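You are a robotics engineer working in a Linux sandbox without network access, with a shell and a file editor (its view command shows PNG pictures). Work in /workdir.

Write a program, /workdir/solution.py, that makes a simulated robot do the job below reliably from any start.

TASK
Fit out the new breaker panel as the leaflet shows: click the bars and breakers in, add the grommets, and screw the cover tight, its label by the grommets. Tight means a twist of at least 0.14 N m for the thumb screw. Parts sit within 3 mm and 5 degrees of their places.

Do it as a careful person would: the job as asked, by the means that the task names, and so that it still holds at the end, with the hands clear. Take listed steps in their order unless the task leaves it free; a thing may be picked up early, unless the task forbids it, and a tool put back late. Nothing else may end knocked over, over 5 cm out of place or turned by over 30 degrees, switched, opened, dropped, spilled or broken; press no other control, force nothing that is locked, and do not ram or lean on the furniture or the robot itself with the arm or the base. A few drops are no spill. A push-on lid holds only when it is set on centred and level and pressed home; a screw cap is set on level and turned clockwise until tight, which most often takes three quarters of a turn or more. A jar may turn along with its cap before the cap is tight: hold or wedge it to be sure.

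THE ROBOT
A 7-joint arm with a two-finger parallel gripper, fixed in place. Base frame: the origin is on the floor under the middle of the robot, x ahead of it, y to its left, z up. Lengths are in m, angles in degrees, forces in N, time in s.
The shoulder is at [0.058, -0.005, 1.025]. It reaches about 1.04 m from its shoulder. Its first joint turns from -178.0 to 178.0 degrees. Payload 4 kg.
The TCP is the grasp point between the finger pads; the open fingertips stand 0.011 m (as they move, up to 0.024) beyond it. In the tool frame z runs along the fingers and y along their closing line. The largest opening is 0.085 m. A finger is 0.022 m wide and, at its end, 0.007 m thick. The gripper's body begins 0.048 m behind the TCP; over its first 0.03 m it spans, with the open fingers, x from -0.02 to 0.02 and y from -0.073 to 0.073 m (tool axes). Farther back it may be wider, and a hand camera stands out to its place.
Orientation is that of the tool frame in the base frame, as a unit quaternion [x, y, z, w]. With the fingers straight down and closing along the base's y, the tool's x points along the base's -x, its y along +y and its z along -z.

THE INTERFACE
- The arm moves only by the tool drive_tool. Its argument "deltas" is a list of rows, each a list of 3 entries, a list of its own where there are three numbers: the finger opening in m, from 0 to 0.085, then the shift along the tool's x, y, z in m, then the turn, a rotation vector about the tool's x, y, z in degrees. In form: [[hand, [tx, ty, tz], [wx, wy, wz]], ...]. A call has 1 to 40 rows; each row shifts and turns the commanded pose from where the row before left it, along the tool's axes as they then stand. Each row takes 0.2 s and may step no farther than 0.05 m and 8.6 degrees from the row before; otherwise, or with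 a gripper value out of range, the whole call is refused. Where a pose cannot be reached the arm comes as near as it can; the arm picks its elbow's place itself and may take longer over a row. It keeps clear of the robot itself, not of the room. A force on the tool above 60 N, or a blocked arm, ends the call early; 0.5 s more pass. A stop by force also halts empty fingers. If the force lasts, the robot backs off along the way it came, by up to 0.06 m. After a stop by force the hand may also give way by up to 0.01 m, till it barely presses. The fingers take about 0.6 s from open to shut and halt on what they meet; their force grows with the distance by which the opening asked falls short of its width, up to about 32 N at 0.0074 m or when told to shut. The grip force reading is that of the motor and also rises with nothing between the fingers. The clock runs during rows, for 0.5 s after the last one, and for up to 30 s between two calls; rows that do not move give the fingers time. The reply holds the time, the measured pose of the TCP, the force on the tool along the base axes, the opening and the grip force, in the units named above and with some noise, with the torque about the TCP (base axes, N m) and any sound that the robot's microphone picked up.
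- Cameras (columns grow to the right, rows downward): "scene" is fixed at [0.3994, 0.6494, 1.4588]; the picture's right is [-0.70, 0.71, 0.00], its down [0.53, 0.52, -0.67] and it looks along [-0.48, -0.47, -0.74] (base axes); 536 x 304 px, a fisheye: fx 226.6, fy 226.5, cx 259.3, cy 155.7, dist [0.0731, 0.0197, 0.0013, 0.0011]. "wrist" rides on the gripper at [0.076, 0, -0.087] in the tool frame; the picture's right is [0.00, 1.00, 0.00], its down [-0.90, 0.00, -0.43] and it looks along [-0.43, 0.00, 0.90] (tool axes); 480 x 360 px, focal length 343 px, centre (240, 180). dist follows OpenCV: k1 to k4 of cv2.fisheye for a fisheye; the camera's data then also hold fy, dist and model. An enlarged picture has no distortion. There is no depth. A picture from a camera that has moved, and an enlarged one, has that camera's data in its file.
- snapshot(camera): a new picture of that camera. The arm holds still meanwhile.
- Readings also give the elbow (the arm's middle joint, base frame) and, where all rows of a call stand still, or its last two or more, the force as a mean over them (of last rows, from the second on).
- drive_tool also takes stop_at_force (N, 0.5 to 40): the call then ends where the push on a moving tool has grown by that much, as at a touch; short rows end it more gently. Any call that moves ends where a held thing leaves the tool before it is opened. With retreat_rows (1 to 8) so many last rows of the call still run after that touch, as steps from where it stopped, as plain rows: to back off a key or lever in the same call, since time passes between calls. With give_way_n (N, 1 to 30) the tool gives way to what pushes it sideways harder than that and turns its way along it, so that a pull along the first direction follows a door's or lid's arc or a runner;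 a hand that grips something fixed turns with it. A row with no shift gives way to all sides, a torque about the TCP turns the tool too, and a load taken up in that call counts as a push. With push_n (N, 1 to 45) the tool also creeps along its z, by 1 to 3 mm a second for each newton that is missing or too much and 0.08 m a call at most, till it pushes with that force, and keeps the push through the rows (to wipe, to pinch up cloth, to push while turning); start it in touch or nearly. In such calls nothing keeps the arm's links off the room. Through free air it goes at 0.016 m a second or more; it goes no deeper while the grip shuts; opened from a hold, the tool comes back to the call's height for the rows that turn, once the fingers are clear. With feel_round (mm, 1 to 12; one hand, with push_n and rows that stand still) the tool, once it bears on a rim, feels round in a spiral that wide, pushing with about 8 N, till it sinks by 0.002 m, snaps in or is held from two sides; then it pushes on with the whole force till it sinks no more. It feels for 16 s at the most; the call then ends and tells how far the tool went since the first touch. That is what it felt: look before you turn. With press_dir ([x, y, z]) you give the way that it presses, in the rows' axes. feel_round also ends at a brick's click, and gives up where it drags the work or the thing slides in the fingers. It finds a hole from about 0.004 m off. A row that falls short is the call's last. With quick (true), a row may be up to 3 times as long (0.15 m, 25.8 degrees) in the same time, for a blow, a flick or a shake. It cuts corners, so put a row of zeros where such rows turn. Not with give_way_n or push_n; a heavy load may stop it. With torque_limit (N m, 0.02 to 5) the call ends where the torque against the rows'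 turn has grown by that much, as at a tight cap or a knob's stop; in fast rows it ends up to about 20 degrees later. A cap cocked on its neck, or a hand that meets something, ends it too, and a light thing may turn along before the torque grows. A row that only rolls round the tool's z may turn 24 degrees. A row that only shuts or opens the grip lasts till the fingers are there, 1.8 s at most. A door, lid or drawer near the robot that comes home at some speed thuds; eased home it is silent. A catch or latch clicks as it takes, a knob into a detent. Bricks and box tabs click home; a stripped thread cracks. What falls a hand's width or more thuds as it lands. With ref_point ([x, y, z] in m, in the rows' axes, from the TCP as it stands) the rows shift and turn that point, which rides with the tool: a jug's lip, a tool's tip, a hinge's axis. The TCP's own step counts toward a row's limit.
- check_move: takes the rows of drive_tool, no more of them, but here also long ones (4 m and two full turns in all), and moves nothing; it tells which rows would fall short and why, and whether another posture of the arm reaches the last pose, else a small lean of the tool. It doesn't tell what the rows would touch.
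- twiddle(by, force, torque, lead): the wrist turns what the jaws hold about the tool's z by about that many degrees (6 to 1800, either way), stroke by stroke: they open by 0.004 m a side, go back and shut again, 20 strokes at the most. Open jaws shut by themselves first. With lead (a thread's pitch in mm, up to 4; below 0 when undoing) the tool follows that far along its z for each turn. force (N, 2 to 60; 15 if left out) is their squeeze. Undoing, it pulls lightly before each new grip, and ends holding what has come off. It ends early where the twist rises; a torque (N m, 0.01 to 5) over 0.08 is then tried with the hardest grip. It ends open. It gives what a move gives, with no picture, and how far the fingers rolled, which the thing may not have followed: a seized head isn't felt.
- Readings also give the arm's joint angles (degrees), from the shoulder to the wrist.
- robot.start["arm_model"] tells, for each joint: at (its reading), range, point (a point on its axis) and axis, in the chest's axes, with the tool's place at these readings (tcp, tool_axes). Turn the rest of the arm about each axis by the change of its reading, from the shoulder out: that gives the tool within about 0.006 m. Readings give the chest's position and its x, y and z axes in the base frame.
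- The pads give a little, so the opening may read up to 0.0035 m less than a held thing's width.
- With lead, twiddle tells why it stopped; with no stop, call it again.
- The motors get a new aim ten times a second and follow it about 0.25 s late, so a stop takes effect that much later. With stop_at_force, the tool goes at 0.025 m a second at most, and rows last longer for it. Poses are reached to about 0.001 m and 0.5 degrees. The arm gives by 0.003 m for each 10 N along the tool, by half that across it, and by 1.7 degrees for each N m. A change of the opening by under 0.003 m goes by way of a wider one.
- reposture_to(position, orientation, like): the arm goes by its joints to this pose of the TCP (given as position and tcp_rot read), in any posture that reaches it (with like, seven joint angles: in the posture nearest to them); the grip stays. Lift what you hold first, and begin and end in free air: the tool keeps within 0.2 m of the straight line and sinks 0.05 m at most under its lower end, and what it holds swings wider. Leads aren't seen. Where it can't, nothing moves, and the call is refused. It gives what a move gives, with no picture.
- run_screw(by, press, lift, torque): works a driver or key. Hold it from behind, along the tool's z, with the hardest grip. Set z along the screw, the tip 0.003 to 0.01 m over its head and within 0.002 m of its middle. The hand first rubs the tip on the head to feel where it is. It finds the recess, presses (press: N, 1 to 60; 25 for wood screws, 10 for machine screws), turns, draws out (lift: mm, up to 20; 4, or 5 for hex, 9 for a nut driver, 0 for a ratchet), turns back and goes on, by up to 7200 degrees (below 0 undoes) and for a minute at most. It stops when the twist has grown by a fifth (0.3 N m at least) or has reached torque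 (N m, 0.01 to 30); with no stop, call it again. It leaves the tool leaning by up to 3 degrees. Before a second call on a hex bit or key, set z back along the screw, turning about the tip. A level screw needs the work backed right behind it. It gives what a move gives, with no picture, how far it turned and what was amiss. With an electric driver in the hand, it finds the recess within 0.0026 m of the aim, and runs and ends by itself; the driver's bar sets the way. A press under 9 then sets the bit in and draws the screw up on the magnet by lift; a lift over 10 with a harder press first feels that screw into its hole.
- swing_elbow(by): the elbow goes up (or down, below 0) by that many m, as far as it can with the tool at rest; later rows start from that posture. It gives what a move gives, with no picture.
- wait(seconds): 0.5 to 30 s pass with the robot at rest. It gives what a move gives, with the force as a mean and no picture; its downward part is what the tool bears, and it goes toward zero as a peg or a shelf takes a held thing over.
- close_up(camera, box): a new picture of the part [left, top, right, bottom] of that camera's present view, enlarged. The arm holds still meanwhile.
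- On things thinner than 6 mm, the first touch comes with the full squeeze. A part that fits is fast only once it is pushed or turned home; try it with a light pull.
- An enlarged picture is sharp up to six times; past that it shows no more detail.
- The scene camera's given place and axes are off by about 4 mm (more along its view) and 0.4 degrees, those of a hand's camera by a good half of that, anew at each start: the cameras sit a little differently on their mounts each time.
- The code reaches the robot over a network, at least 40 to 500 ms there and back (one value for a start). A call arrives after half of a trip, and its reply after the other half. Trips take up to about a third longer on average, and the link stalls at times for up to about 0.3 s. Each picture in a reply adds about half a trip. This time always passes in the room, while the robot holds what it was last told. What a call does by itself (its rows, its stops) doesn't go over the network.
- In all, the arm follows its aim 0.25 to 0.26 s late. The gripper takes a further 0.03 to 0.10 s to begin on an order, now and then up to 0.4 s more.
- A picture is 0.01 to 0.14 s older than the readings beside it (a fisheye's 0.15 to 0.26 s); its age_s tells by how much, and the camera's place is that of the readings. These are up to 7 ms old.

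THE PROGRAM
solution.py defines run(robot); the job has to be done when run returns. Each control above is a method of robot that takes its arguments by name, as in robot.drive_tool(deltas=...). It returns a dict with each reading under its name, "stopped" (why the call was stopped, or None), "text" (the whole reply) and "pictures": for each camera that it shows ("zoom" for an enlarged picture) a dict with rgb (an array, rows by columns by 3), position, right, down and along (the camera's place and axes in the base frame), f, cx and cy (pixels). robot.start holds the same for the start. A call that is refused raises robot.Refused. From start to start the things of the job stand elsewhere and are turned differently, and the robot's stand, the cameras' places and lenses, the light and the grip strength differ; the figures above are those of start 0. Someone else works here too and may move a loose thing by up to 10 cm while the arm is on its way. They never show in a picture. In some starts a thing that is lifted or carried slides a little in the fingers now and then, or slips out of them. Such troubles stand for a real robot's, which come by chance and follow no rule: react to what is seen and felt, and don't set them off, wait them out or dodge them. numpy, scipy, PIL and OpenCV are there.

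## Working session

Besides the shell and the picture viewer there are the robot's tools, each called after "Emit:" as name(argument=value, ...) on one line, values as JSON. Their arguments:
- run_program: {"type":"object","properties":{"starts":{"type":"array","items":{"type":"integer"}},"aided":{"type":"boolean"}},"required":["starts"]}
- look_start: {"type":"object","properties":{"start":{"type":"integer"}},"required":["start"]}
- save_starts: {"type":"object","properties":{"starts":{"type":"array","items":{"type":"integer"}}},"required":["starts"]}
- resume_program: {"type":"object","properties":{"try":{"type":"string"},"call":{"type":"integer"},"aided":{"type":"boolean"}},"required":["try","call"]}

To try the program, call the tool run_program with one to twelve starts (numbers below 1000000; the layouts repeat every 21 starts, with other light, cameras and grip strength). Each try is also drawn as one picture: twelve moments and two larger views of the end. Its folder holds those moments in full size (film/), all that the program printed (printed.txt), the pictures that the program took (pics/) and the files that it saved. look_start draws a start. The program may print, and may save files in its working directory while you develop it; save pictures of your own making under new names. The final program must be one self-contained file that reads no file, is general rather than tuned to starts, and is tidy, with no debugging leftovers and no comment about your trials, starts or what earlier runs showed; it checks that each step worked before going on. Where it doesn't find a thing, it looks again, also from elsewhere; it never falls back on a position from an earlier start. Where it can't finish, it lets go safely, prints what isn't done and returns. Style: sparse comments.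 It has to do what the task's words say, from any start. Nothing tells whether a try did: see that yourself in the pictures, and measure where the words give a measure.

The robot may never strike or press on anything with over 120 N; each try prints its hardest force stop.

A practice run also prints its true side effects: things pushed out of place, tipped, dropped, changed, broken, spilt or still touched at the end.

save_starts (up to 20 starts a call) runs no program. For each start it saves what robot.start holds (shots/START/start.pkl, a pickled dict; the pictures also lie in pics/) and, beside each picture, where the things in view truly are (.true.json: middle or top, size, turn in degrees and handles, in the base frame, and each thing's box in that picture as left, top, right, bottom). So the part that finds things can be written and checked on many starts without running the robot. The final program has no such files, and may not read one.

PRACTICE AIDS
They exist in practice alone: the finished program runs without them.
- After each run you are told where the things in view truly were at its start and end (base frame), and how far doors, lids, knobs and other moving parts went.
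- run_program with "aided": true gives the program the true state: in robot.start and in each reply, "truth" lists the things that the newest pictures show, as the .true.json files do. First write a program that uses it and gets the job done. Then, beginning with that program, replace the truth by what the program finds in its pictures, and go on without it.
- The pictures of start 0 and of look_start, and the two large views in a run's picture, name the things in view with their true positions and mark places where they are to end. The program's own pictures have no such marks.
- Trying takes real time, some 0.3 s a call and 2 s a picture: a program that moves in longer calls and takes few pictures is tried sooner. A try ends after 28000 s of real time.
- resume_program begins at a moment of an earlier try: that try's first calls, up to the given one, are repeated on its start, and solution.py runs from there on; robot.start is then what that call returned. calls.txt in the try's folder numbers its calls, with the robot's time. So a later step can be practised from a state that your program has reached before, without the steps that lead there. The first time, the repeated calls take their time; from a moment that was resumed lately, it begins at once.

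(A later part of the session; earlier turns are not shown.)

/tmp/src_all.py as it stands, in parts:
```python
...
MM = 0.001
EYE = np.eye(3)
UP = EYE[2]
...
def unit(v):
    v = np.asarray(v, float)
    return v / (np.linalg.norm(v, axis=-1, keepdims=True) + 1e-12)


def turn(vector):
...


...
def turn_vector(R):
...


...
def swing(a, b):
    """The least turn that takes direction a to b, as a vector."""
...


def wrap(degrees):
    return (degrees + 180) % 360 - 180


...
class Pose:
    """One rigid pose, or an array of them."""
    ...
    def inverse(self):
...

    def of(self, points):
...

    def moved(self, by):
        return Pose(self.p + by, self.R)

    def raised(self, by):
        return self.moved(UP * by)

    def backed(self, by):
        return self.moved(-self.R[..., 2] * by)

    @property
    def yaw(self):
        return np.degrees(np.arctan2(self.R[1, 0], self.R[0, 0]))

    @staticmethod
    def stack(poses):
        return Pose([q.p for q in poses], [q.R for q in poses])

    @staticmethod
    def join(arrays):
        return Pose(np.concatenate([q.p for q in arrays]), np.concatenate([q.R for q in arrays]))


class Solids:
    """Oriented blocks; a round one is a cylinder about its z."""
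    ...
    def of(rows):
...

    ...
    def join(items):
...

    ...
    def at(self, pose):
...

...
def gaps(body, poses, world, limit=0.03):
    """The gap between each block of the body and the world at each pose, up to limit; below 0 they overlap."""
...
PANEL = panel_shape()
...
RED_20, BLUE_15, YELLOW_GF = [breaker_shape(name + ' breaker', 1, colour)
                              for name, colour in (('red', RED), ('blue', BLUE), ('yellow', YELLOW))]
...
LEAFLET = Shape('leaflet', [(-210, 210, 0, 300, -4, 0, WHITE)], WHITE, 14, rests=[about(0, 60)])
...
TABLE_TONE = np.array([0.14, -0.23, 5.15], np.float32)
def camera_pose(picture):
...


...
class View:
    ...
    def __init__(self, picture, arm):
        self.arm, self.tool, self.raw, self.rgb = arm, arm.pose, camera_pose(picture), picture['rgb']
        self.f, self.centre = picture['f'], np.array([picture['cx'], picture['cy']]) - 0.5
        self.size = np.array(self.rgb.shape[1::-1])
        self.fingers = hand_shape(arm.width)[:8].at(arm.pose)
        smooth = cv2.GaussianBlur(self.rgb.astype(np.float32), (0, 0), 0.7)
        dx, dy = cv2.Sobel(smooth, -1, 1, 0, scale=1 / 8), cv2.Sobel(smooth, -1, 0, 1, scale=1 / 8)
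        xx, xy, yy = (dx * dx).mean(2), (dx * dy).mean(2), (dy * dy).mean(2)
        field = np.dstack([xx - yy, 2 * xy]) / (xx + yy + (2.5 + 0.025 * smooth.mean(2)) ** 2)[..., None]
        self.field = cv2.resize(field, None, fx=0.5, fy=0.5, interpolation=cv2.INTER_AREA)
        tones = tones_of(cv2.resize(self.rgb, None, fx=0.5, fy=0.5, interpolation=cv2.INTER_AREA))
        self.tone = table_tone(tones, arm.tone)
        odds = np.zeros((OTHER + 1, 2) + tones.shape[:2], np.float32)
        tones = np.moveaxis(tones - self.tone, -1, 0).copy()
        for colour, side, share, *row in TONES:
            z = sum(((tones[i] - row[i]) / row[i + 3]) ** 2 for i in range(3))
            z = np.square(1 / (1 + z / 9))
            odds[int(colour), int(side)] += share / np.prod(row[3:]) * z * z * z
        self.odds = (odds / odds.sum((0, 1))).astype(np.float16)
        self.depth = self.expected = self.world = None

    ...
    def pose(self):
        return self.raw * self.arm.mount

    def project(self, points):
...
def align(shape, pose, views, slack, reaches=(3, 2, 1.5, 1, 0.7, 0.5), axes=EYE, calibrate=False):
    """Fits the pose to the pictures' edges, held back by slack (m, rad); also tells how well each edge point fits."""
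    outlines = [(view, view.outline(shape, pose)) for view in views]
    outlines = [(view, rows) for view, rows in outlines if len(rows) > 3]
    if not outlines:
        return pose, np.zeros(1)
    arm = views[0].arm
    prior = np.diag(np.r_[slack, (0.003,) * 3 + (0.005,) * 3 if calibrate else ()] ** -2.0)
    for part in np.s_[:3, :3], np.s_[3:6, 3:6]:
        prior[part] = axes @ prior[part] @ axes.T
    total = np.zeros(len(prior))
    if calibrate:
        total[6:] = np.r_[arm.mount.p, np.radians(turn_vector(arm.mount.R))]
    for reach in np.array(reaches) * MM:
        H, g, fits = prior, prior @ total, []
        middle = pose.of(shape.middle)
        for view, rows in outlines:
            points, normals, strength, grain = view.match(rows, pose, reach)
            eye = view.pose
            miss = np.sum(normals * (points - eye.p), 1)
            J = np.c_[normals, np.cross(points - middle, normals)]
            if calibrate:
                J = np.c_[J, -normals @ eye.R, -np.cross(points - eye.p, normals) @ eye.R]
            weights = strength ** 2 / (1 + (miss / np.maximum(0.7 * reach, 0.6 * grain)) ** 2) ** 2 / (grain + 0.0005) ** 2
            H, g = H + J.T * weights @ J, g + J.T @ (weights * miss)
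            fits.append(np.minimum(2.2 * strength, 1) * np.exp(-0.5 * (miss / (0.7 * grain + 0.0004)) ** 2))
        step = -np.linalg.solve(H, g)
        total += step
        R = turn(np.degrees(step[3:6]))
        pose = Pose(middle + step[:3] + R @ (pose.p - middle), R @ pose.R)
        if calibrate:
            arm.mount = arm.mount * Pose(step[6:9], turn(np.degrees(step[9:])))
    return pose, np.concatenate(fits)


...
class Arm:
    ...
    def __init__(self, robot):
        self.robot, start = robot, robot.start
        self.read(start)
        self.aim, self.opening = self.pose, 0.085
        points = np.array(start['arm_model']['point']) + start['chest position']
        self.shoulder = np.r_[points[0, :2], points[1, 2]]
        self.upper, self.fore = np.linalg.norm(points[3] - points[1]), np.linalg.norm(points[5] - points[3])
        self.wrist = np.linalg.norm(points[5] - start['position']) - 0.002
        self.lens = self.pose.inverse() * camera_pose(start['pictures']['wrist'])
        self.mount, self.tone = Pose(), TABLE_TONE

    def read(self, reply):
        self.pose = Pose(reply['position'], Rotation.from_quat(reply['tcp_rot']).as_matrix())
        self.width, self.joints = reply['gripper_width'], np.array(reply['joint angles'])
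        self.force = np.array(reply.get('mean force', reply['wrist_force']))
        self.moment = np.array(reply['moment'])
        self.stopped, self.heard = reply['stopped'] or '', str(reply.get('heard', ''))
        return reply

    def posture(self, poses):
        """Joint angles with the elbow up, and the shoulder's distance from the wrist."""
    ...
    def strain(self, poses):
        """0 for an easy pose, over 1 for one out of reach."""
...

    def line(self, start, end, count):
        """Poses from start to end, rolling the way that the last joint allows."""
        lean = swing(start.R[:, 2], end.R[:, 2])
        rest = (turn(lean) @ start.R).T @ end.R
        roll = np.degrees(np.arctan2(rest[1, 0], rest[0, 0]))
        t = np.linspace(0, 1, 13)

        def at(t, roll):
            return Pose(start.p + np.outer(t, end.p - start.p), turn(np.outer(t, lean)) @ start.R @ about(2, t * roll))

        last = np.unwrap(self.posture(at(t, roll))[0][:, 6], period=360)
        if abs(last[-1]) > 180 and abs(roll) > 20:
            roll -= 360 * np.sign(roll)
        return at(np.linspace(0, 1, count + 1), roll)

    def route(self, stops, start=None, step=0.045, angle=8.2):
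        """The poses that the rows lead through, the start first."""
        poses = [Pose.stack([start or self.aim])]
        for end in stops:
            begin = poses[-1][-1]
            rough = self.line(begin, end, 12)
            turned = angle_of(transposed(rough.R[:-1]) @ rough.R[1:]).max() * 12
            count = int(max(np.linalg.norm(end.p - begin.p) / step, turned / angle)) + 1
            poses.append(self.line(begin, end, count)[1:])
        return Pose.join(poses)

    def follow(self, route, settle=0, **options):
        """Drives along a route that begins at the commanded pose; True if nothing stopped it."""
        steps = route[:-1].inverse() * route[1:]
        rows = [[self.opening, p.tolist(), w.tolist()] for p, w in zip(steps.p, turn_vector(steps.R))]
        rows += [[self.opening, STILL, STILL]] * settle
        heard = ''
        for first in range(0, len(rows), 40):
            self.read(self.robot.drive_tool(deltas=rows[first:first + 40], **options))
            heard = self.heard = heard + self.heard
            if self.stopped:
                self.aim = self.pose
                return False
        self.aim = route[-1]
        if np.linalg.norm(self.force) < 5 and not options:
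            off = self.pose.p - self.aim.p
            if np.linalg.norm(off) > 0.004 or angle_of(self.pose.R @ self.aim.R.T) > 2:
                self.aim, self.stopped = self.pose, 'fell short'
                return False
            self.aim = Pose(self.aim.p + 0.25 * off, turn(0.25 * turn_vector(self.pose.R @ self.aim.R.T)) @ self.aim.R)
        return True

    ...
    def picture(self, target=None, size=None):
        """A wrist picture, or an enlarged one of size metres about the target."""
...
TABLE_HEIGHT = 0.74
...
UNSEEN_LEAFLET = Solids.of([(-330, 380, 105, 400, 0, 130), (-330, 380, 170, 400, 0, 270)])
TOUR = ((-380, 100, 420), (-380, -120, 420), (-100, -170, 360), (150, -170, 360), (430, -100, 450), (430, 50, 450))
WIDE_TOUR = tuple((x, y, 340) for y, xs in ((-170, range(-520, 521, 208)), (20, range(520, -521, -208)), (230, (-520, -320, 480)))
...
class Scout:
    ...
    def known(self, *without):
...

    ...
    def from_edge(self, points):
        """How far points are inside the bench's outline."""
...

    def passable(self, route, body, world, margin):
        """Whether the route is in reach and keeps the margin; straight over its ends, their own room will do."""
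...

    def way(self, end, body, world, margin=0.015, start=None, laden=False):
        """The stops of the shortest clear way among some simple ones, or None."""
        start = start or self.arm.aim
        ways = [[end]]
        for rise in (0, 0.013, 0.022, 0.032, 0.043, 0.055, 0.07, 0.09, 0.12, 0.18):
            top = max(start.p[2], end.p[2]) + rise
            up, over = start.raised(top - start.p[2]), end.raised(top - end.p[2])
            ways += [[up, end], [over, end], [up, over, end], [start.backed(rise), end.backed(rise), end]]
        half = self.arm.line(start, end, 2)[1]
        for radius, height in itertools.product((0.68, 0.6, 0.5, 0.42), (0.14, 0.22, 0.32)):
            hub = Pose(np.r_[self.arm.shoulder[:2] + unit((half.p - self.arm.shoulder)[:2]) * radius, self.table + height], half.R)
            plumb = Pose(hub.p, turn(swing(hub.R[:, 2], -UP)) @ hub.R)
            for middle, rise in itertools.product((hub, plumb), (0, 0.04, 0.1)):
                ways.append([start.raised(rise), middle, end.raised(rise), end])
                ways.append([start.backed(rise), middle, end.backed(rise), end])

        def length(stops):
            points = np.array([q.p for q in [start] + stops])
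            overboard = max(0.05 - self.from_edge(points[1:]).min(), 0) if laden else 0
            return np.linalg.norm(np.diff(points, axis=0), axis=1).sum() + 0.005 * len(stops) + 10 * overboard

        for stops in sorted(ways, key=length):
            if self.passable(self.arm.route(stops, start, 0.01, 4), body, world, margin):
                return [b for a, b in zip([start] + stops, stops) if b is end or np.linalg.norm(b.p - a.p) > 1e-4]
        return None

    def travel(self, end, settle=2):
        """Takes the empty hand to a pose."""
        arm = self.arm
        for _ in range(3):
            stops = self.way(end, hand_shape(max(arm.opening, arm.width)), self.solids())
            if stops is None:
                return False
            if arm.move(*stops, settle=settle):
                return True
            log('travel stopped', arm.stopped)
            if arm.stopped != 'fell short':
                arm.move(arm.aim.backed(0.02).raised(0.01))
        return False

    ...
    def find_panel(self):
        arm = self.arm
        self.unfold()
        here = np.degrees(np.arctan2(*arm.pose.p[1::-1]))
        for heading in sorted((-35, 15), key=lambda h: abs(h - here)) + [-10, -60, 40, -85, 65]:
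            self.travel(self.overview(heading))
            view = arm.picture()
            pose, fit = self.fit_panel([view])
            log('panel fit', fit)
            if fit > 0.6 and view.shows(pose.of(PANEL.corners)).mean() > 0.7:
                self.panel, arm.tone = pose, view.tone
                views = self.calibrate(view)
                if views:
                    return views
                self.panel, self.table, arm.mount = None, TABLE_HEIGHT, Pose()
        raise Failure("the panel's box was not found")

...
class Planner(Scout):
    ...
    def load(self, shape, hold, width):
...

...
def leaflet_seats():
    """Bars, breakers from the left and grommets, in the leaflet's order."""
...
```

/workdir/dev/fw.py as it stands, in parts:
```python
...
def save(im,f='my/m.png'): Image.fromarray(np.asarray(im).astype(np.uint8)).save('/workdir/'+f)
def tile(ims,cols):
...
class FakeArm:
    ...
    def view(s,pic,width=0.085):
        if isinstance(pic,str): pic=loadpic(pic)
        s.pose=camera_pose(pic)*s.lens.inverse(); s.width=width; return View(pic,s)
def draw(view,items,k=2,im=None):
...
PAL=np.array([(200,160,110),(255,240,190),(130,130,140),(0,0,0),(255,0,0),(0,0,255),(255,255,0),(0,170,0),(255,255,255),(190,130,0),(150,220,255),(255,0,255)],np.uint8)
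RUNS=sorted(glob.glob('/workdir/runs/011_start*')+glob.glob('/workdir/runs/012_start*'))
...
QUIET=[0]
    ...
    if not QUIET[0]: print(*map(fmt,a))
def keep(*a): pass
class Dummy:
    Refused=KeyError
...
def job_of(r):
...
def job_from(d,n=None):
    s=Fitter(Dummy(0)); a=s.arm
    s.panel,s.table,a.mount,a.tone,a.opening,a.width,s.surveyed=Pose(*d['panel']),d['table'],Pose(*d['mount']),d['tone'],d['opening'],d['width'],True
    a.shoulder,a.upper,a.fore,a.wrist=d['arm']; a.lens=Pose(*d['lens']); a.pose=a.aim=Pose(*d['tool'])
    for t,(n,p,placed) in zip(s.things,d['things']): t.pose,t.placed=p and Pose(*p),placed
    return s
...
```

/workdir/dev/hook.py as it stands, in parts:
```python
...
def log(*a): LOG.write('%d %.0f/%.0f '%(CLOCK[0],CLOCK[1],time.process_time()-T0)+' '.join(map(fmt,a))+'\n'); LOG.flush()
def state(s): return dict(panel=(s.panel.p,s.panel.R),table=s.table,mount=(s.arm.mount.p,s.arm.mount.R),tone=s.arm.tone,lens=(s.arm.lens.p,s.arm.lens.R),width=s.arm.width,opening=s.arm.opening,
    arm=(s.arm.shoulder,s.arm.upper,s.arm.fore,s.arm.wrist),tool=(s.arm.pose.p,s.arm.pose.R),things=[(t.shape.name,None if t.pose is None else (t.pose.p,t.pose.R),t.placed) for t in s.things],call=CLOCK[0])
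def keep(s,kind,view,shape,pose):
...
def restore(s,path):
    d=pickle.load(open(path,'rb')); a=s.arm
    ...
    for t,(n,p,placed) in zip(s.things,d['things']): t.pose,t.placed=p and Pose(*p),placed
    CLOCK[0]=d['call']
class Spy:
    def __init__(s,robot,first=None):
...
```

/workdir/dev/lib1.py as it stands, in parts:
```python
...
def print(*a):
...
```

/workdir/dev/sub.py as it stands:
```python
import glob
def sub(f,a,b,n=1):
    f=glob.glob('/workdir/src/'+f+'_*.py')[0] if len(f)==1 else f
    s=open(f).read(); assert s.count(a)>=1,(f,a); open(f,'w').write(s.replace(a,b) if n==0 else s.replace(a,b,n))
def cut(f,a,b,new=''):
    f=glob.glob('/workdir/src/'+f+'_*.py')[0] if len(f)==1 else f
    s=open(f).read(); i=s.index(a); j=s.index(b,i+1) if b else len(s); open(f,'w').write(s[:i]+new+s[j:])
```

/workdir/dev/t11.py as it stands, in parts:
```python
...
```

View /workdir/runs/014_start0/film.png

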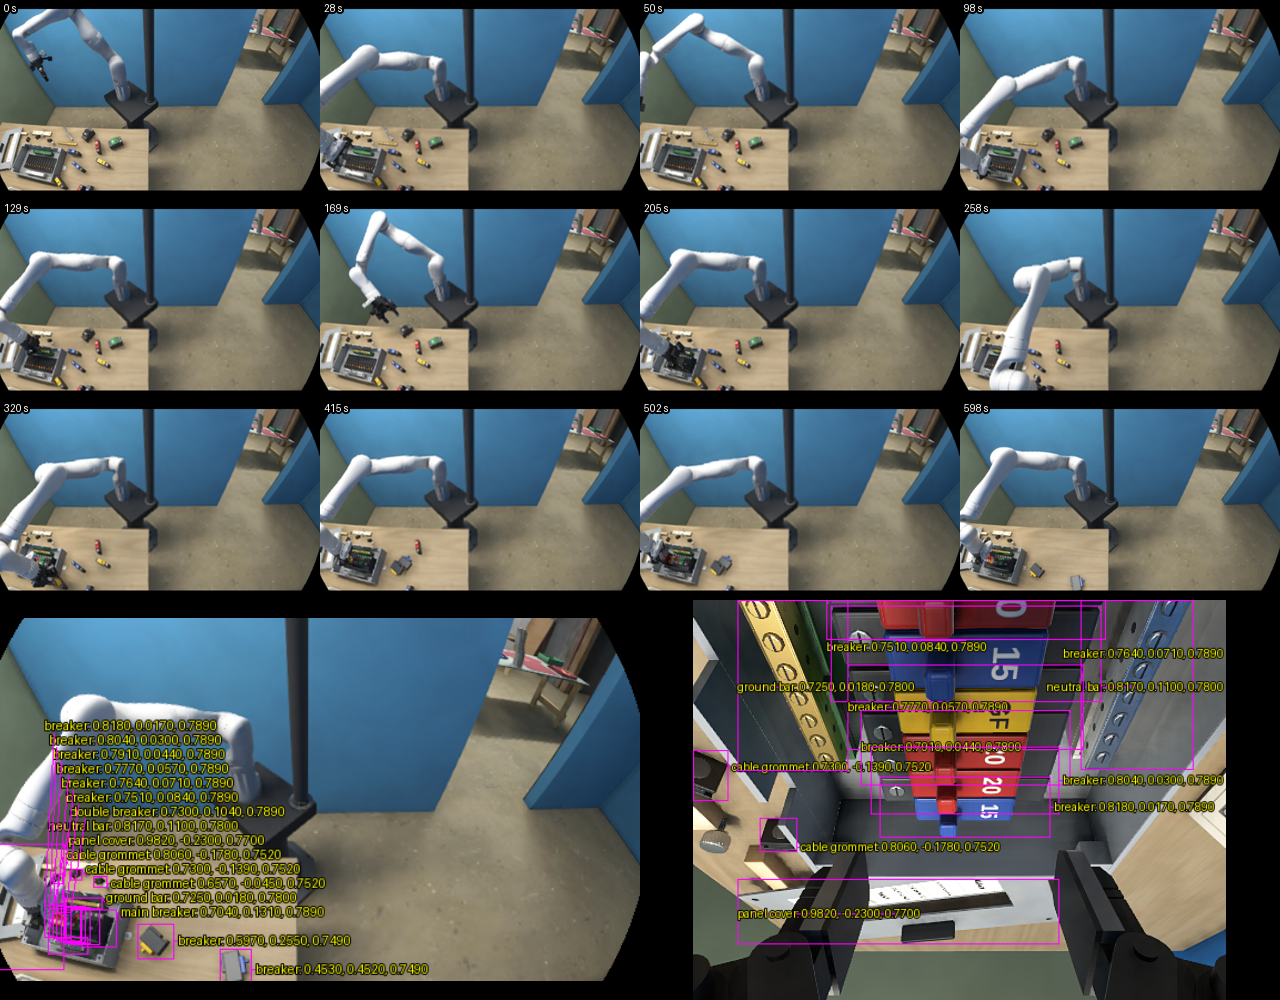

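```bash
cd /workdir/dev; cp -r ../src /tmp/src_014; cat > /tmp/e1.py <<'EOF'
from sub import *
# ---- orientation bias
sub('c',"self.arm, self.tool, self.raw, self.rgb = arm, arm.pose, camera_pose(picture), picture['rgb']",
 "self.arm, self.tool, self.rgb = arm, arm.reading, picture['rgb']\n        self.lens = self.tool.inverse() * camera_pose(picture)")
sub('c',"        return self.raw * self.arm.mount\n","        return Pose(self.tool.p, self.arm.bias @ self.tool.R) * self.lens * self.arm.mount\n")
sub('c',"(0.003,) * 3 + (0.005,) * 3 if calibrate","(0.003,) * 3 + (0.005,) * 6 if calibrate")
sub('c',"np.r_[arm.mount.p, np.radians(turn_vector(arm.mount.R))]","np.r_[arm.mount.p, np.radians(turn_vector([arm.mount.R, arm.bias])).ravel()]")
sub('c',"-np.cross(points - eye.p, normals) @ eye.R]","-np.cross(points - eye.p, normals) @ eye.R,\n                          -np.cross(points - view.tool.p, normals)]")
sub('c',"            arm.mount = arm.mount * Pose(step[6:9], turn(np.degrees(step[9:])))\n",
 "            arm.mount = arm.mount * Pose(step[6:9], turn(np.degrees(step[9:12])))\n            arm.bias = turn(np.degrees(step[12:])) @ arm.bias\n")
sub('d',"        self.read(start)\n","        self.mount, self.bias, self.tone = Pose(), EYE, TABLE_TONE\n        self.read(start)\n")
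sub('d',"        self.mount, self.tone = Pose(), TABLE_TONE\n","")
sub('d',"""    def read(self, reply):
        self.pose = Pose(""","""    @property
    def pose(self):
        return Pose(self.reading.p, self.bias @ self.reading.R)

    def read(self, reply):
        self.reading = Pose(""")
sub('e',"self.panel, self.table, arm.mount = None, TABLE_HEIGHT, Pose()","self.panel, self.table, arm.mount, arm.bias = None, TABLE_HEIGHT, Pose(), EYE")
sub('e',"turn_vector(arm.mount.R))\n        return views","turn_vector(arm.mount.R), turn_vector(arm.bias))\n        arm.aim = arm.pose\n        return views")
sub('d',"            off = self.pose.p - self.aim.p\n","            off = self.pose.p - self.aim.p\n            note('off', route.p[-1] - route.p[0], off, turn_vector(self.pose.R @ self.aim.R.T), self.bias, settle, self.joints)\n")
# ---- reach-keeping lines and arched ways
sub('d',"""    def line(self, start, end, count):""","""    def drawn_in(self, poses, span):
        \"\"\"The poses, moved level toward the shoulder where the wrist would be farther from it than the span.\"\"\"
        w = poses.p - poses.R[..., 2] * self.wrist - self.shoulder
        span = np.maximum(span, self.upper + self.fore - 0.012)
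        excess = np.maximum(np.hypot(w[:, 0], w[:, 1]) - np.sqrt(np.maximum(span ** 2 - w[:, 2] ** 2, 0)), 0)
        return poses.moved(-unit(w * [1, 1, 0]) * excess[:, None])

    def line(self, start, end, count):""")
sub('d',"        return at(np.linspace(0, 1, count + 1), roll)\n","        return self.drawn_in(at(np.linspace(0, 1, count + 1), roll), self.posture(Pose.stack([start, end]))[1].max())\n")
sub('d',"            count = int(max(np.linalg.norm(end.p - begin.p) / step, turned / angle)) + 1\n",
"            count = int(max(12 * np.linalg.norm(np.diff(rough.p, axis=0), axis=1).max() / step, turned / angle)) + 1\n")
cut('e',"    def way(self","    def travel(",'''    def arch(self, stops, body, world, margin):
        """A way along the stops, lifted no higher than it takes to clear the world."""
        arm = self.arm
        legs = [arm.route([b], a, 0.02, 8)[1:] for a, b in zip(stops, stops[1:])]
        base, corners = Pose.join([Pose.stack(stops[:1])] + legs), np.cumsum([len(leg) for leg in legs])
        spans, z = arm.posture(base)[1], base.p[:, 2].copy()
        waiting, needs = np.arange(len(base)), np.full(len(base) + 2, -np.inf)
        for rise in RISES:
            clear = gaps(body, arm.drawn_in(base[waiting].raised(rise), spans[waiting]), world, margin + 2 * MM).min(1) > margin + MM
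            needs[waiting[clear] + 1] = z[waiting[clear]] + rise if rise else -np.inf
            waiting = waiting[~clear]
            if not len(waiting):
                break
        else:
            return None
        z, bends = np.max([z, needs[:-2], needs[1:-1], needs[2:]], 0), [0]
        while bends[-1] < len(z) - 1:
            slopes = (z[bends[-1] + 1:] - z[bends[-1]]) / np.arange(1, len(z) - bends[-1])
            bends.append(bends[-1] + 1 + np.nonzero(slopes > slopes.max() - 1e-6)[0][-1])
        index = np.union1d(bends, corners)
        lifted = arm.drawn_in(base[index].moved(np.outer(np.interp(index, bends, z[bends]) - base.p[index, 2], UP)), spans[index])
        return [lifted[i] for i in range(len(index)) if i or z[0] > base.p[0, 2]] + stops[-1:] * int(z[-1] > base.p[-1, 2])

    def way(self, end, body, world, margin=0.015, start=None, laden=False):
        """The stops of a short and clear way, or None."""
        arm, start = self.arm, start or self.arm.aim
        half, plans = arm.line(start, end, 2)[1], [[start, end], [start, start.backed(0.05), end.backed(0.05), end]]
        for radius, turns in itertools.product((0.66, 0.56, 0.46), ([half.R], [plumb(half.R)], [plumb(start.R), plumb(end.R)])):
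            hub = np.r_[arm.shoulder[:2] + unit((half.p - arm.shoulder)[:2]) * radius, half.p[2]]
            plans.append([start] + [Pose(hub, R) for R in turns] + [end])

        def length(stops):
            poses = Pose.stack(stops)
            overboard = max(0.05 - self.from_edge(poses.p[1:]).min(), 0) if laden else 0
            return np.linalg.norm(np.diff(poses.p, axis=0), axis=1).sum() + 0.01 * len(stops) + 10 * overboard

        if self.passable(arm.route([end], start, 0.01, 4), body, world, margin):
            return [end]
        for plan in sorted(plans, key=length):
            stops = self.arch(plan, body, world, margin)
            if stops and self.passable(arm.route(stops, start, 0.01, 4), body, world, margin):
                return stops
        return None

''')
sub('e',"TOUR = ((-380","RISES = np.array([0, 6, 13, 21, 30, 40, 52, 66, 82, 100, 125, 155, 190, 240, 300]) * MM\nTOUR = ((-380")
sub('a',"def wrap(degrees):\n    return (degrees + 180) % 360 - 180\n","def plumb(R):\n    \"\"\"The nearest turn whose z points straight down.\"\"\"\n    return turn(swing(R[:, 2], -UP)) @ R\n")
sub('/workdir/dev/hook.py',"tone=s.arm.tone,","tone=s.arm.tone,bias=s.arm.bias,")
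sub('/workdir/dev/hook.py',"tool=(s.arm.pose.p,s.arm.pose.R)","tool=(s.arm.reading.p,s.arm.reading.R)")
sub('/workdir/dev/hook.py',"    CLOCK[0]=d['call']\n","    CLOCK[0]=d['call']; a.bias=d.get('bias',EYE); a.aim=a.pose\ndef note(*a):\n    with open('notes.pkl','ab') as f: pickle.dump((CLOCK[0],)+a,f)\n")
sub('/workdir/dev/fw.py',"a.pose=a.aim=Pose(*d['tool'])","a.reading=Pose(*d['tool']); a.bias=d.get('bias',EYE); a.aim=a.pose")
sub('/workdir/dev/fw.py',"def keep(*a): pass","def keep(*a): pass\nnote=keep")
sub('/workdir/dev/fw.py',"s.pose=camera_pose(pic)*s.lens.inverse();","s.pose=s.reading=camera_pose(pic)*s.lens.inverse(); s.bias=EYE;")
EOF
python3 /tmp/e1.py; grep -n "wrap(" ../src/*.py; cat t14.py | head -20
cat > t16.py <<'EOF'
from fw import *
d=pickle.load(open('/workdir/runs/014_start44/state_12.pkl','rb')); s=job_from(d)
for seat in leaflet_seats()[13:]:
    goal=s.panel*Pose(seat.spot); hover = s.panel.R @ [seat.aside, 0, seat.entry + 0.012]
    for th in [t for t in s.things if t.shape is seat.shape and not t.placed]:
        t=time.time(); m=s.plan(th,goal,hover,47,0.045); print(m and m.final,time.time()-t)
EOF
OMP_NUM_THREADS=1 python3 t16.py; for i in 0 5; do OMP_NUM_THREADS=1 python3 t11.py $i | cut -c1-150 | tail -28; done
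```

```text
../src/a_geometry.py:50:def wrap(degrees):
../src/d_arm.py:62:        last = np.unwrap(self.posture(at(t, roll))[0][:, 6], period=360)
from fw import *
def calviews(r):
    d=pickle.load(open(r+'/state_survey.pkl','rb')); s=job_from(d); s.arm.width=0.085; vs=[]
    for f in sorted(picfiles(r).items())[:14]:
        pic=loadpic(f[1]); s.arm.pose=camera_pose(pic)*s.arm.lens.inverse(); v=View(pic,s.arm); v.age=pic['age_s']; vs.append(v)
    return s,vs
if __name__=='__main__':
  for r,T in (('014_start44',(0.54,-0.35,-90)),('014_start1',(0.54,-0.45,-90))):
    s,vs=calviews('/workdir/runs/'+r); print(r,s.panel.p*1000,s.panel.yaw)
    for v in vs[:11]:
        p,fits=align(PANEL,s.panel,[v],(0.01,0.01,0.003,1e-5,1e-5,0.1),(2,1.5,1,.7,.5,.5))
        if len(fits)>200: log(len(fits),fits.mean(),(p.p-s.panel.p)*1000,p.yaw-s.panel.yaw,'eye',v.pose.p-s.panel.p,'right',v.pose.R[:,0],v.age)
move grommet [-275.0 25.0 -0.4] cost 4.09 w 0.03 hold [0.0 0.0 32.6] [0.000 0.000 -1.000] lean 0.000115 0.000115
False 2.8839433193206787
  no way 5.83 0.03 [0.0 0.0 28.6] [-50.4 75.9 -0.0 23.6 -0.0 80.5 -62.6] [-10.3 50.5 -0.0 80.0 -0.0 49.4 -49.7] 0.694 0
  no way 5.83 0.03 [0.0 0.0 28.6] [-50.4 75.9 -0.0 23.6 -0.0 80.5 117.4] [-10.3 50.5 -0.0 80.0 -0.0 49.4 130.3] 0.694 0
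  no way 5.85 0.03 [0.0 0.0 28.6] [-50.4 75.9 -0.0 23.6 -0.0 80.5 117.4] [-10.3 50.5 -0.0 80.0 -0.0 49.4 100.3] 0.694 0
  no way 5.85 0.03 [0.0 0.0 28.6] [-50.4 75.9 -0.0 23.6 -0.0 80.5 -62.6] [-10.3 50.5 -0.0 80.0 -0.0 49.4 -79.7] 0.694 0
  no way 5.89 0.03 [0.0 0.0 28.6] [-50.4 75.9 -0.0 23.6 -0.0 80.5 117.4] [2.8 44.9 0.0 93.5 -0.0 41.6 117.2] 0.694 0
  no way 5.89 0.03 [0.0 0.0 28.6] [-50.4 75.9 -0.0 23.6 -0.0 80.5 -62.6] [2.8 44.9 0.0 93.5 -0.0 41.6 -62.8] 0.694 0
  no way 5.98 0.03 [0.0 0.0 28.6] [-50.4 75.9 -0.0 23.6 -0.0 80.5 -62.6] [-10.3 50.5 -0.0 80.0 -0.0 49.4 -19.7] 0.694 0
  no way 6 0.03 [0.0 0.0 28.6] [-50.4 75.9 -0.0 23.6 -0.0 80.5 117.4] [-10.3 50.5 -0.0 80.0 -0.0 49.4 70.3] 0.694 0
None 24.517505884170532
move grommet [-275.0 25.0 -0.4] cost 4.09 w 0.03 hold [0.0 0.0 32.6] [0.000 0.000 -1.000] lean 0.000115 0.000115
False 2.5426602363586426
  no way 5.83 0.03 [0.0 0.0 28.6] [-50.4 75.9 -0.0 23.6 -0.0 80.5 -62.6] [-10.3 50.5 -0.0 80.0 -0.0 49.4 -49.7] 0.694 0
  no way 5.83 0.03 [0.0 0.0 28.6] [-50.4 75.9 -0.0 23.6 -0.0 80.5 117.4] [-10.3 50.5 -0.0 80.0 -0.0 49.4 130.3] 0.694 0
  no way 5.85 0.03 [0.0 0.0 28.6] [-50.4 75.9 -0.0 23.6 -0.0 80.5 117.4] [-10.3 50.5 -0.0 80.0 -0.0 49.4 100.3] 0.694 0
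  no way 5.85 0.03 [0.0 0.0 28.6] [-50.4 75.9 -0.0 23.6 -0.0 80.5 -62.6] [-10.3 50.5 -0.0 80.0 -0.0 49.4 -79.7] 0.694 0
  no way 5.89 0.03 [0.0 0.0 28.6] [-50.4 75.9 -0.0 23.6 -0.0 80.5 117.4] [2.8 44.9 0.0 93.5 -0.0 41.6 117.2] 0.694 0
  no way 5.89 0.03 [0.0 0.0 28.6] [-50.4 75.9 -0.0 23.6 -0.0 80.5 -62.6] [2.8 44.9 0.0 93.5 -0.0 41.6 -62.8] 0.694 0
  no way 5.98 0.03 [0.0 0.0 28.6] [-50.4 75.9 -0.0 23.6 -0.0 80.5 -62.6] [-10.3 50.5 -0.0 80.0 -0.0 49.4 -19.7] 0.694 0
  no way 6 0.03 [0.0 0.0 28.6] [-50.4 75.9 -0.0 23.6 -0.0 80.5 117.4] [-10.3 50.5 -0.0 80.0 -0.0 49.4 70.3] 0.694 0
None 21.14001989364624
   1.8s
move ground bar final cost 7.96 w 0.012 hold [-63.1 0.0 33.9] [0.259 -0.000 -0.966] lean 15 15
   2.7s
move main breaker final cost 0.475 w 0.044 hold [0.0 0.0 71.4] [0.000 0.000 -1.000] lean 0.000115 0.0348
move double breaker final cost 1.02 w 0.044 hold [0.0 0.0 71.4] [0.000 0.000 -1.000] lean 0.000115 0.0348
   3.5s
move red breaker final cost 1.15 w 0.044 hold [1.2 0.0 73.6] [0.259 0.000 -0.966] lean 15 15
move blue breaker final cost 1.48 w 0.044 hold [1.2 0.0 73.6] [0.259 0.000 -0.966] lean 15 15
   3.5s
move yellow breaker [-250.0 -125.0 -0.3] cost 4.31 w 0.018 hold [0.0 0.0 54.8] [0.000 0.000 -1.000] lean 0.000115 0.000115
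move yellow breaker final cost 1.63 w 0.044 hold [1.2 0.0 73.6] [0.259 0.000 -0.966] lean 15 15
   7.9s
move red breaker final cost 2 w 0.044 hold [1.2 0.0 73.6] [0.259 0.000 -0.966] lean 15 15
   1.8s
move red breaker [-500.0 100.0 -0.1] cost 4.73 w 0.044 hold [5.0 0.0 73.3] [-0.259 0.000 -0.966] lean 15 15
move red breaker final cost 2.12 w 0.044 hold [1.2 0.0 73.6] [0.259 0.000 -0.966] lean 15 15
   3.9s
  no way 3.25 0.044 [-0.9 0.0 73.6] [28.3 40.8 0.0 96.9 6.8 27.8 -17.9] [5.1 71.7 0.0 20.9 11.7 77.9 -51.4] 0.0111 0.803
  no way 3.25 0.044 [-0.9 0.0 73.6] [28.3 40.8 0.0 96.9 6.8 27.8 -17.9] [5.1 71.7 0.0 20.9 11.7 77.9 -51.4] 0.0111 0.803
move blue breaker [-275.0 25.0 -0.3] cost 4.9 w 0.044 hold [0.0 0.0 71.4] [0.000 0.000 -1.000] lean 0.000115 0.000115
move blue breaker final cost 2.14 w 0.044 hold [-2.0 0.0 74.2] [0.500 0.000 -0.866] lean 30 30
   7.8s
move yellow breaker final cost 2.74 w 0.044 hold [-2.0 0.0 74.2] [0.500 0.000 -0.866] lean 30 30
   1.6s
move blue breaker final cost 3.4 w 0.044 hold [-2.0 0.0 74.2] [0.500 0.000 -0.866] lean 30 30
move grommet final cost 0.216 w 0.013 hold [0.0 0.0 33.3] [0.000 0.000 -1.000] lean 0.000115 0.0348
move grommet final cost 1.5 w 0.013 hold [-5.0 0.0 37.8] [0.000 0.000 -1.000] lean 0.000115 0.0348
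move grommet final cost 1.52 w 0.013 hold [-12.0 0.0 32.8] [0.500 -0.000 -0.866] lean 30 30
main breaker 5624 1.375722885131836
red breaker 6534 1.3431377410888672
ground bar 8960 0.9251565933227539
grommet 2172 0.26953673362731934
thumb screw 2544 0.27851366996765137
cover 1708 1.6356697082519531
/workdir/runs/012_start28 0.4208853050416467 0.3144565788785472 0.3076000807493436
move neutral bar final cost 1.23 w 0.012 hold [0.0 0.0 29.8] [0.000 0.000 -1.000] lean 0.000115 0.0889
NONE ground bar
move main breaker final cost 0.959 w 0.044 hold [-5.1 0.0 73.7] [0.259 0.000 -0.966] lean 15 14.9
move double breaker final cost 0.572 w 0.044 hold [0.0 0.0 73.4] [0.000 0.000 -1.000] lean 0.000115 0.0889
   2.1s
move red breaker final cost 0.534 w 0.044 hold [6.0 0.0 71.4] [0.000 0.000 -1.000] lean 0.000115 0.0889
move blue breaker final cost 0.461 w 0.044 hold [6.0 0.0 71.4] [0.000 0.000 -1.000] lean 0.000115 0.0889
   2.4s
move yellow breaker final cost 0.718 w 0.044 hold [6.0 0.0 71.4] [0.000 0.000 -1.000] lean 0.000115 0.0889
   2.4s
move red breaker final cost 0.875 w 0.044 hold [6.0 0.0 71.4] [0.000 0.000 -1.000] lean 0.000115 0.0889
move red breaker final cost 2.02 w 0.044 hold [1.2 0.0 73.6] [0.259 0.000 -0.966] lean 15 14.9
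move blue breaker final cost 1.35 w 0.044 hold [1.2 0.0 73.6] [0.259 0.000 -0.966] lean 15 14.9
move yellow breaker final cost 1.64 w 0.044 hold [1.2 0.0 73.6] [0.259 0.000 -0.966] lean 15 14.9
   1.6s
move blue breaker final cost 1.83 w 0.044 hold [1.2 0.0 73.6] [0.259 0.000 -0.966] lean 15 14.9
move grommet final cost 0.262 w 0.013 hold [-0.0 0.0 30.8] [0.000 0.000 -1.000] lean 0.000115 0.0889
move grommet [-75.0 -175.0 -0.7] cost 3.81 w 0.03 hold [0.0 0.0 30.6] [0.000 0.000 -1.000] lean 0.000115 0.000115
move grommet final cost 0.127 w 0.013 hold [0.0 0.0 33.3] [0.000 0.000 -1.000] lean 0.000115 0.0889
   2.4s
move grommet final cost 0.468 w 0.013 hold [0.0 0.0 29.3] [0.000 0.000 -1.000] lean 0.000115 0.0889Traceback (most recent call last):
  File "/tmp/e1.py", line 1, in <module>
    from sub import *
ModuleNotFoundError: No module named 'sub'
```

```bash
cd /workdir/dev; export PYTHONPATH=/workdir/dev OMP_NUM_THREADS=1; python3 /tmp/e1.py; python3 t16.py | cut -c1-150 | head; python3 t11.py 0 | cut -c1-150 | grep "no way\|NONE\|s$" | tail
```

```text
Traceback (most recent call last):
  File "/workdir/dev/t16.py", line 1, in <module>
    from fw import *
  File "/workdir/dev/fw.py", line 3, in <module>
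    open('/tmp/src_all.py','w').write(SRC); exec(compile(SRC,'/tmp/src_all.py','exec'))
                                            ~~~~^^^^^^^^^^^^^^^^^^^^^^^^^^^^^^^^^^^^^^^
  File "/tmp/src_all.py", line 5, in <module>
    import cv2
ModuleNotFoundError: No module named 'cv2'
Traceback (most recent call last):
  File "/workdir/dev/t11.py", line 1, in <module>
    from fw import *
  File "/workdir/dev/fw.py", line 3, in <module>
    open('/tmp/src_all.py','w').write(SRC); exec(compile(SRC,'/tmp/src_all.py','exec'))
                                            ~~~~^^^^^^^^^^^^^^^^^^^^^^^^^^^^^^^^^^^^^^^
  File "/tmp/src_all.py", line 5, in <module>
    import cv2
ModuleNotFoundError: No module named 'cv2'
```

```bash
cd /workdir/dev; echo $PYTHONPATH; export OMP_NUM_THREADS=1; python3 t16.py | cut -c1-150 | head; python3 t11.py 0 | cut -c1-150 | grep "no way\|NONE\|s$" | tail
```

```text
move grommet [-275.0 25.0 -0.4] cost 4.09 w 0.03 hold [0.0 0.0 32.6] [0.000 0.000 -1.000] lean 0.000115 0.000115
False 2.0644636154174805
move grommet [-250.0 75.0 -0.4] cost 5.83 w 0.03 hold [0.0 0.0 28.6] [0.000 0.000 -1.000] lean 0.000115 0.000115
False 1.4692668914794922
move grommet [-275.0 25.0 -0.4] cost 4.09 w 0.03 hold [0.0 0.0 32.6] [0.000 0.000 -1.000] lean 0.000115 0.000115
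False 1.164158582687378
move grommet [-250.0 75.0 -0.4] cost 5.83 w 0.03 hold [0.0 0.0 28.6] [0.000 0.000 -1.000] lean 0.000115 0.000115
False 1.6808013916015625
   2.4s
   2.2s
   2.6s
   5.8s
   2.5s
  no way 3.25 0.044 [-0.9 0.0 73.6] [28.3 40.8 0.0 96.9 6.8 27.8 -17.9] [5.1 71.7 0.0 20.9 11.7 77.9 -51.4] 0.0111 0.803
  no way 3.25 0.044 [-0.9 0.0 73.6] [28.3 40.8 0.0 96.9 6.8 27.8 -17.9] [5.1 71.7 0.0 20.9 11.7 77.9 -51.4] 0.0111 0.803
   5.2s
```

```bash
cd /workdir/dev; export OMP_NUM_THREADS=1; cat > t17.py <<'EOF'
from fw import *
QUIET[0]=1
s=job_of(RUNS[0]); 
orig=s.way
def way(end,body,world,margin=0.015,start=None,laden=False):
    r=orig(end,body,world,margin,start,laden)
    if r is None:
        st=s.arch([start,end],body,world,margin); print('arch',st and [q.p for q in st])
        if st:
            ro=s.arm.route(st,start,0.01,4); print(s.arm.strain(ro)); g=gaps(body,ro,world,0.02); print(g.min(1)*1000, g.argmin(1)); sys.exit()
    return r
s.way=way
for seat in leaflet_seats():
    goal=s.panel*Pose(seat.spot); hover = s.panel.R @ [seat.aside, 0, seat.entry + 0.012]
    th=min([t for t in s.things if t.shape is seat.shape and not t.placed],key=lambda t:np.linalg.norm(t.middle-goal.p))
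    if seat.shape is BLUE_15: m=s.plan(th,goal,hover,47,0.085)
    th.pose,th.placed=goal,True
EOF
python3 t17.py
```

```text
arch [array([0.56, 0.25, 0.83]), array([0.61, 0.21, 0.9 ]), array([0.66, 0.16, 0.93]), array([0.69, 0.14, 0.93]), array([0.81, 0.01, 0.93]), array([0.83, 0.01, 0.85])]
[0.01 0.   0.   0.   0.   0.   0.   0.   0.   0.   0.   0.   0.   0.   0.   0.   0.   0.   0.   0.   0.   0.   0.   0.   0.   0.   0.   0.   0.   0.   0.   0.   0.   0.   0.   0.   0.   0.   0.   0.16 0.37 0.59 0.8  0.79 0.78 0.77 0.76 0.76 0.77
 0.78 0.79 0.8 ]
[ 0.1   7.46 14.81 20.   20.   20.   20.   20.   20.   20.   20.   20.   20.   20.   20.   20.   20.   20.   20.   20.   20.   20.   20.   20.   20.   20.   20.   20.   20.   20.   20.   20.   20.   20.   20.   20.   20.   20.   20.   20.   20.
 20.   20.   19.87 10.97 12.02  9.55 10.84 12.13 13.42 14.71 12.2 ] [14 14 14  0  0  0  0  0  0  0  0  0  0  0  0  0  0  0  0  0  0  0  0  0  0  0  0  0  0  0  0  0  0  0  0  0  0  0  0  0  0  0  0 14 14 14 14 14 14 14 14 14]
```

```bash
cd /workdir/dev; export OMP_NUM_THREADS=1; python3 - <<'EOF'
from sub import *
sub('e',"""        for plan in sorted(plans, key=length):
            stops = self.arch(plan, body, world, margin)
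""","""        for plan, extra in itertools.product(sorted(plans, key=length), (0.004, 0.02)):
            stops = self.arch(plan, body, world, margin + extra)
""")
sub('e',"world, margin + 2 * MM).min(1) > margin + MM","world, margin + MM).min(1) > margin")
EOF
cat > t18.py <<'EOF'
from fw import *
def plan_view(s,k=0.62):
    im=np.full((int(520*k),int(1300*k),3),230,np.uint8); inv=s.panel.inverse()
    def px(P): q=inv.of(P)/MM; return np.c_[(q[:,0]+650)*k,(240-q[:,1])*k]
    W=Solids.join([PANEL.looks.at(s.panel)]+[t.shape.looks.at(t.pose) for t in s.known() if t.shape is not LEAFLET])
    C=W.corners()
    for i in np.argsort(C[...,2].max(1)): cv2.fillConvexPoly(im,cv2.convexHull(px(C[i]).round().astype(np.int32)),PAL[W.colour[i]].tolist())
    for r in (0.72,0.9):
        a=np.linspace(0,6.3,200); cv2.polylines(im,[px(s.arm.shoulder+r*np.c_[np.cos(a),np.sin(a),0*a]).round().astype(np.int32)],False,(0,0,0))
    im[-1]=0; im[:,-1]=0
    return im
if __name__=='__main__':
    ims=[]
    for r in RUNS:
        im=plan_view(job_of(r),0.5); cv2.putText(im,str(int(r.split('start')[1])%21),(5,20),0,.7,(0,0,0)); ims.append(im)
    save(tile(ims,2))
EOF
python3 t18.py; python3 t17.py
```

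```text
arch [array([0.56, 0.25, 0.83]), array([0.61, 0.21, 0.9 ]), array([0.66, 0.16, 0.93]), array([0.69, 0.14, 0.93]), array([0.81, 0.02, 0.93]), array([0.81, 0.01, 0.91]), array([0.83, 0.01, 0.85])]
[0.01 0.   0.   0.   0.   0.   0.   0.   0.   0.   0.   0.   0.   0.   0.   0.   0.   0.   0.   0.   0.   0.   0.   0.   0.   0.   0.   0.   0.   0.   0.   0.   0.   0.   0.   0.   0.   0.   0.13 0.35 0.57 0.8  0.8  0.8  0.8  0.79 0.78 0.78 0.78
 0.78 0.79 0.8 ]
[ 0.1   7.46 14.81 20.   20.   20.   20.   20.   20.   20.   20.   20.   20.   20.   20.   20.   20.   20.   20.   20.   20.   20.   20.   20.   20.   20.   20.   20.   20.   20.   20.   20.   20.   20.   20.   20.   20.   20.   20.   20.   20.
 20.   20.   17.58 12.79 12.46  9.72 10.97 12.23 13.49 14.74 12.2 ] [14 14 14  0  0  0  0  0  0  0  0  0  0  0  0  0  0  0  0  0  0  0  0  0  0  0  0  0  0  0  0  0  0  0  0  0  0  0  0  0  0  0  0 14 14 14 14 14 14 14 14 14]
```

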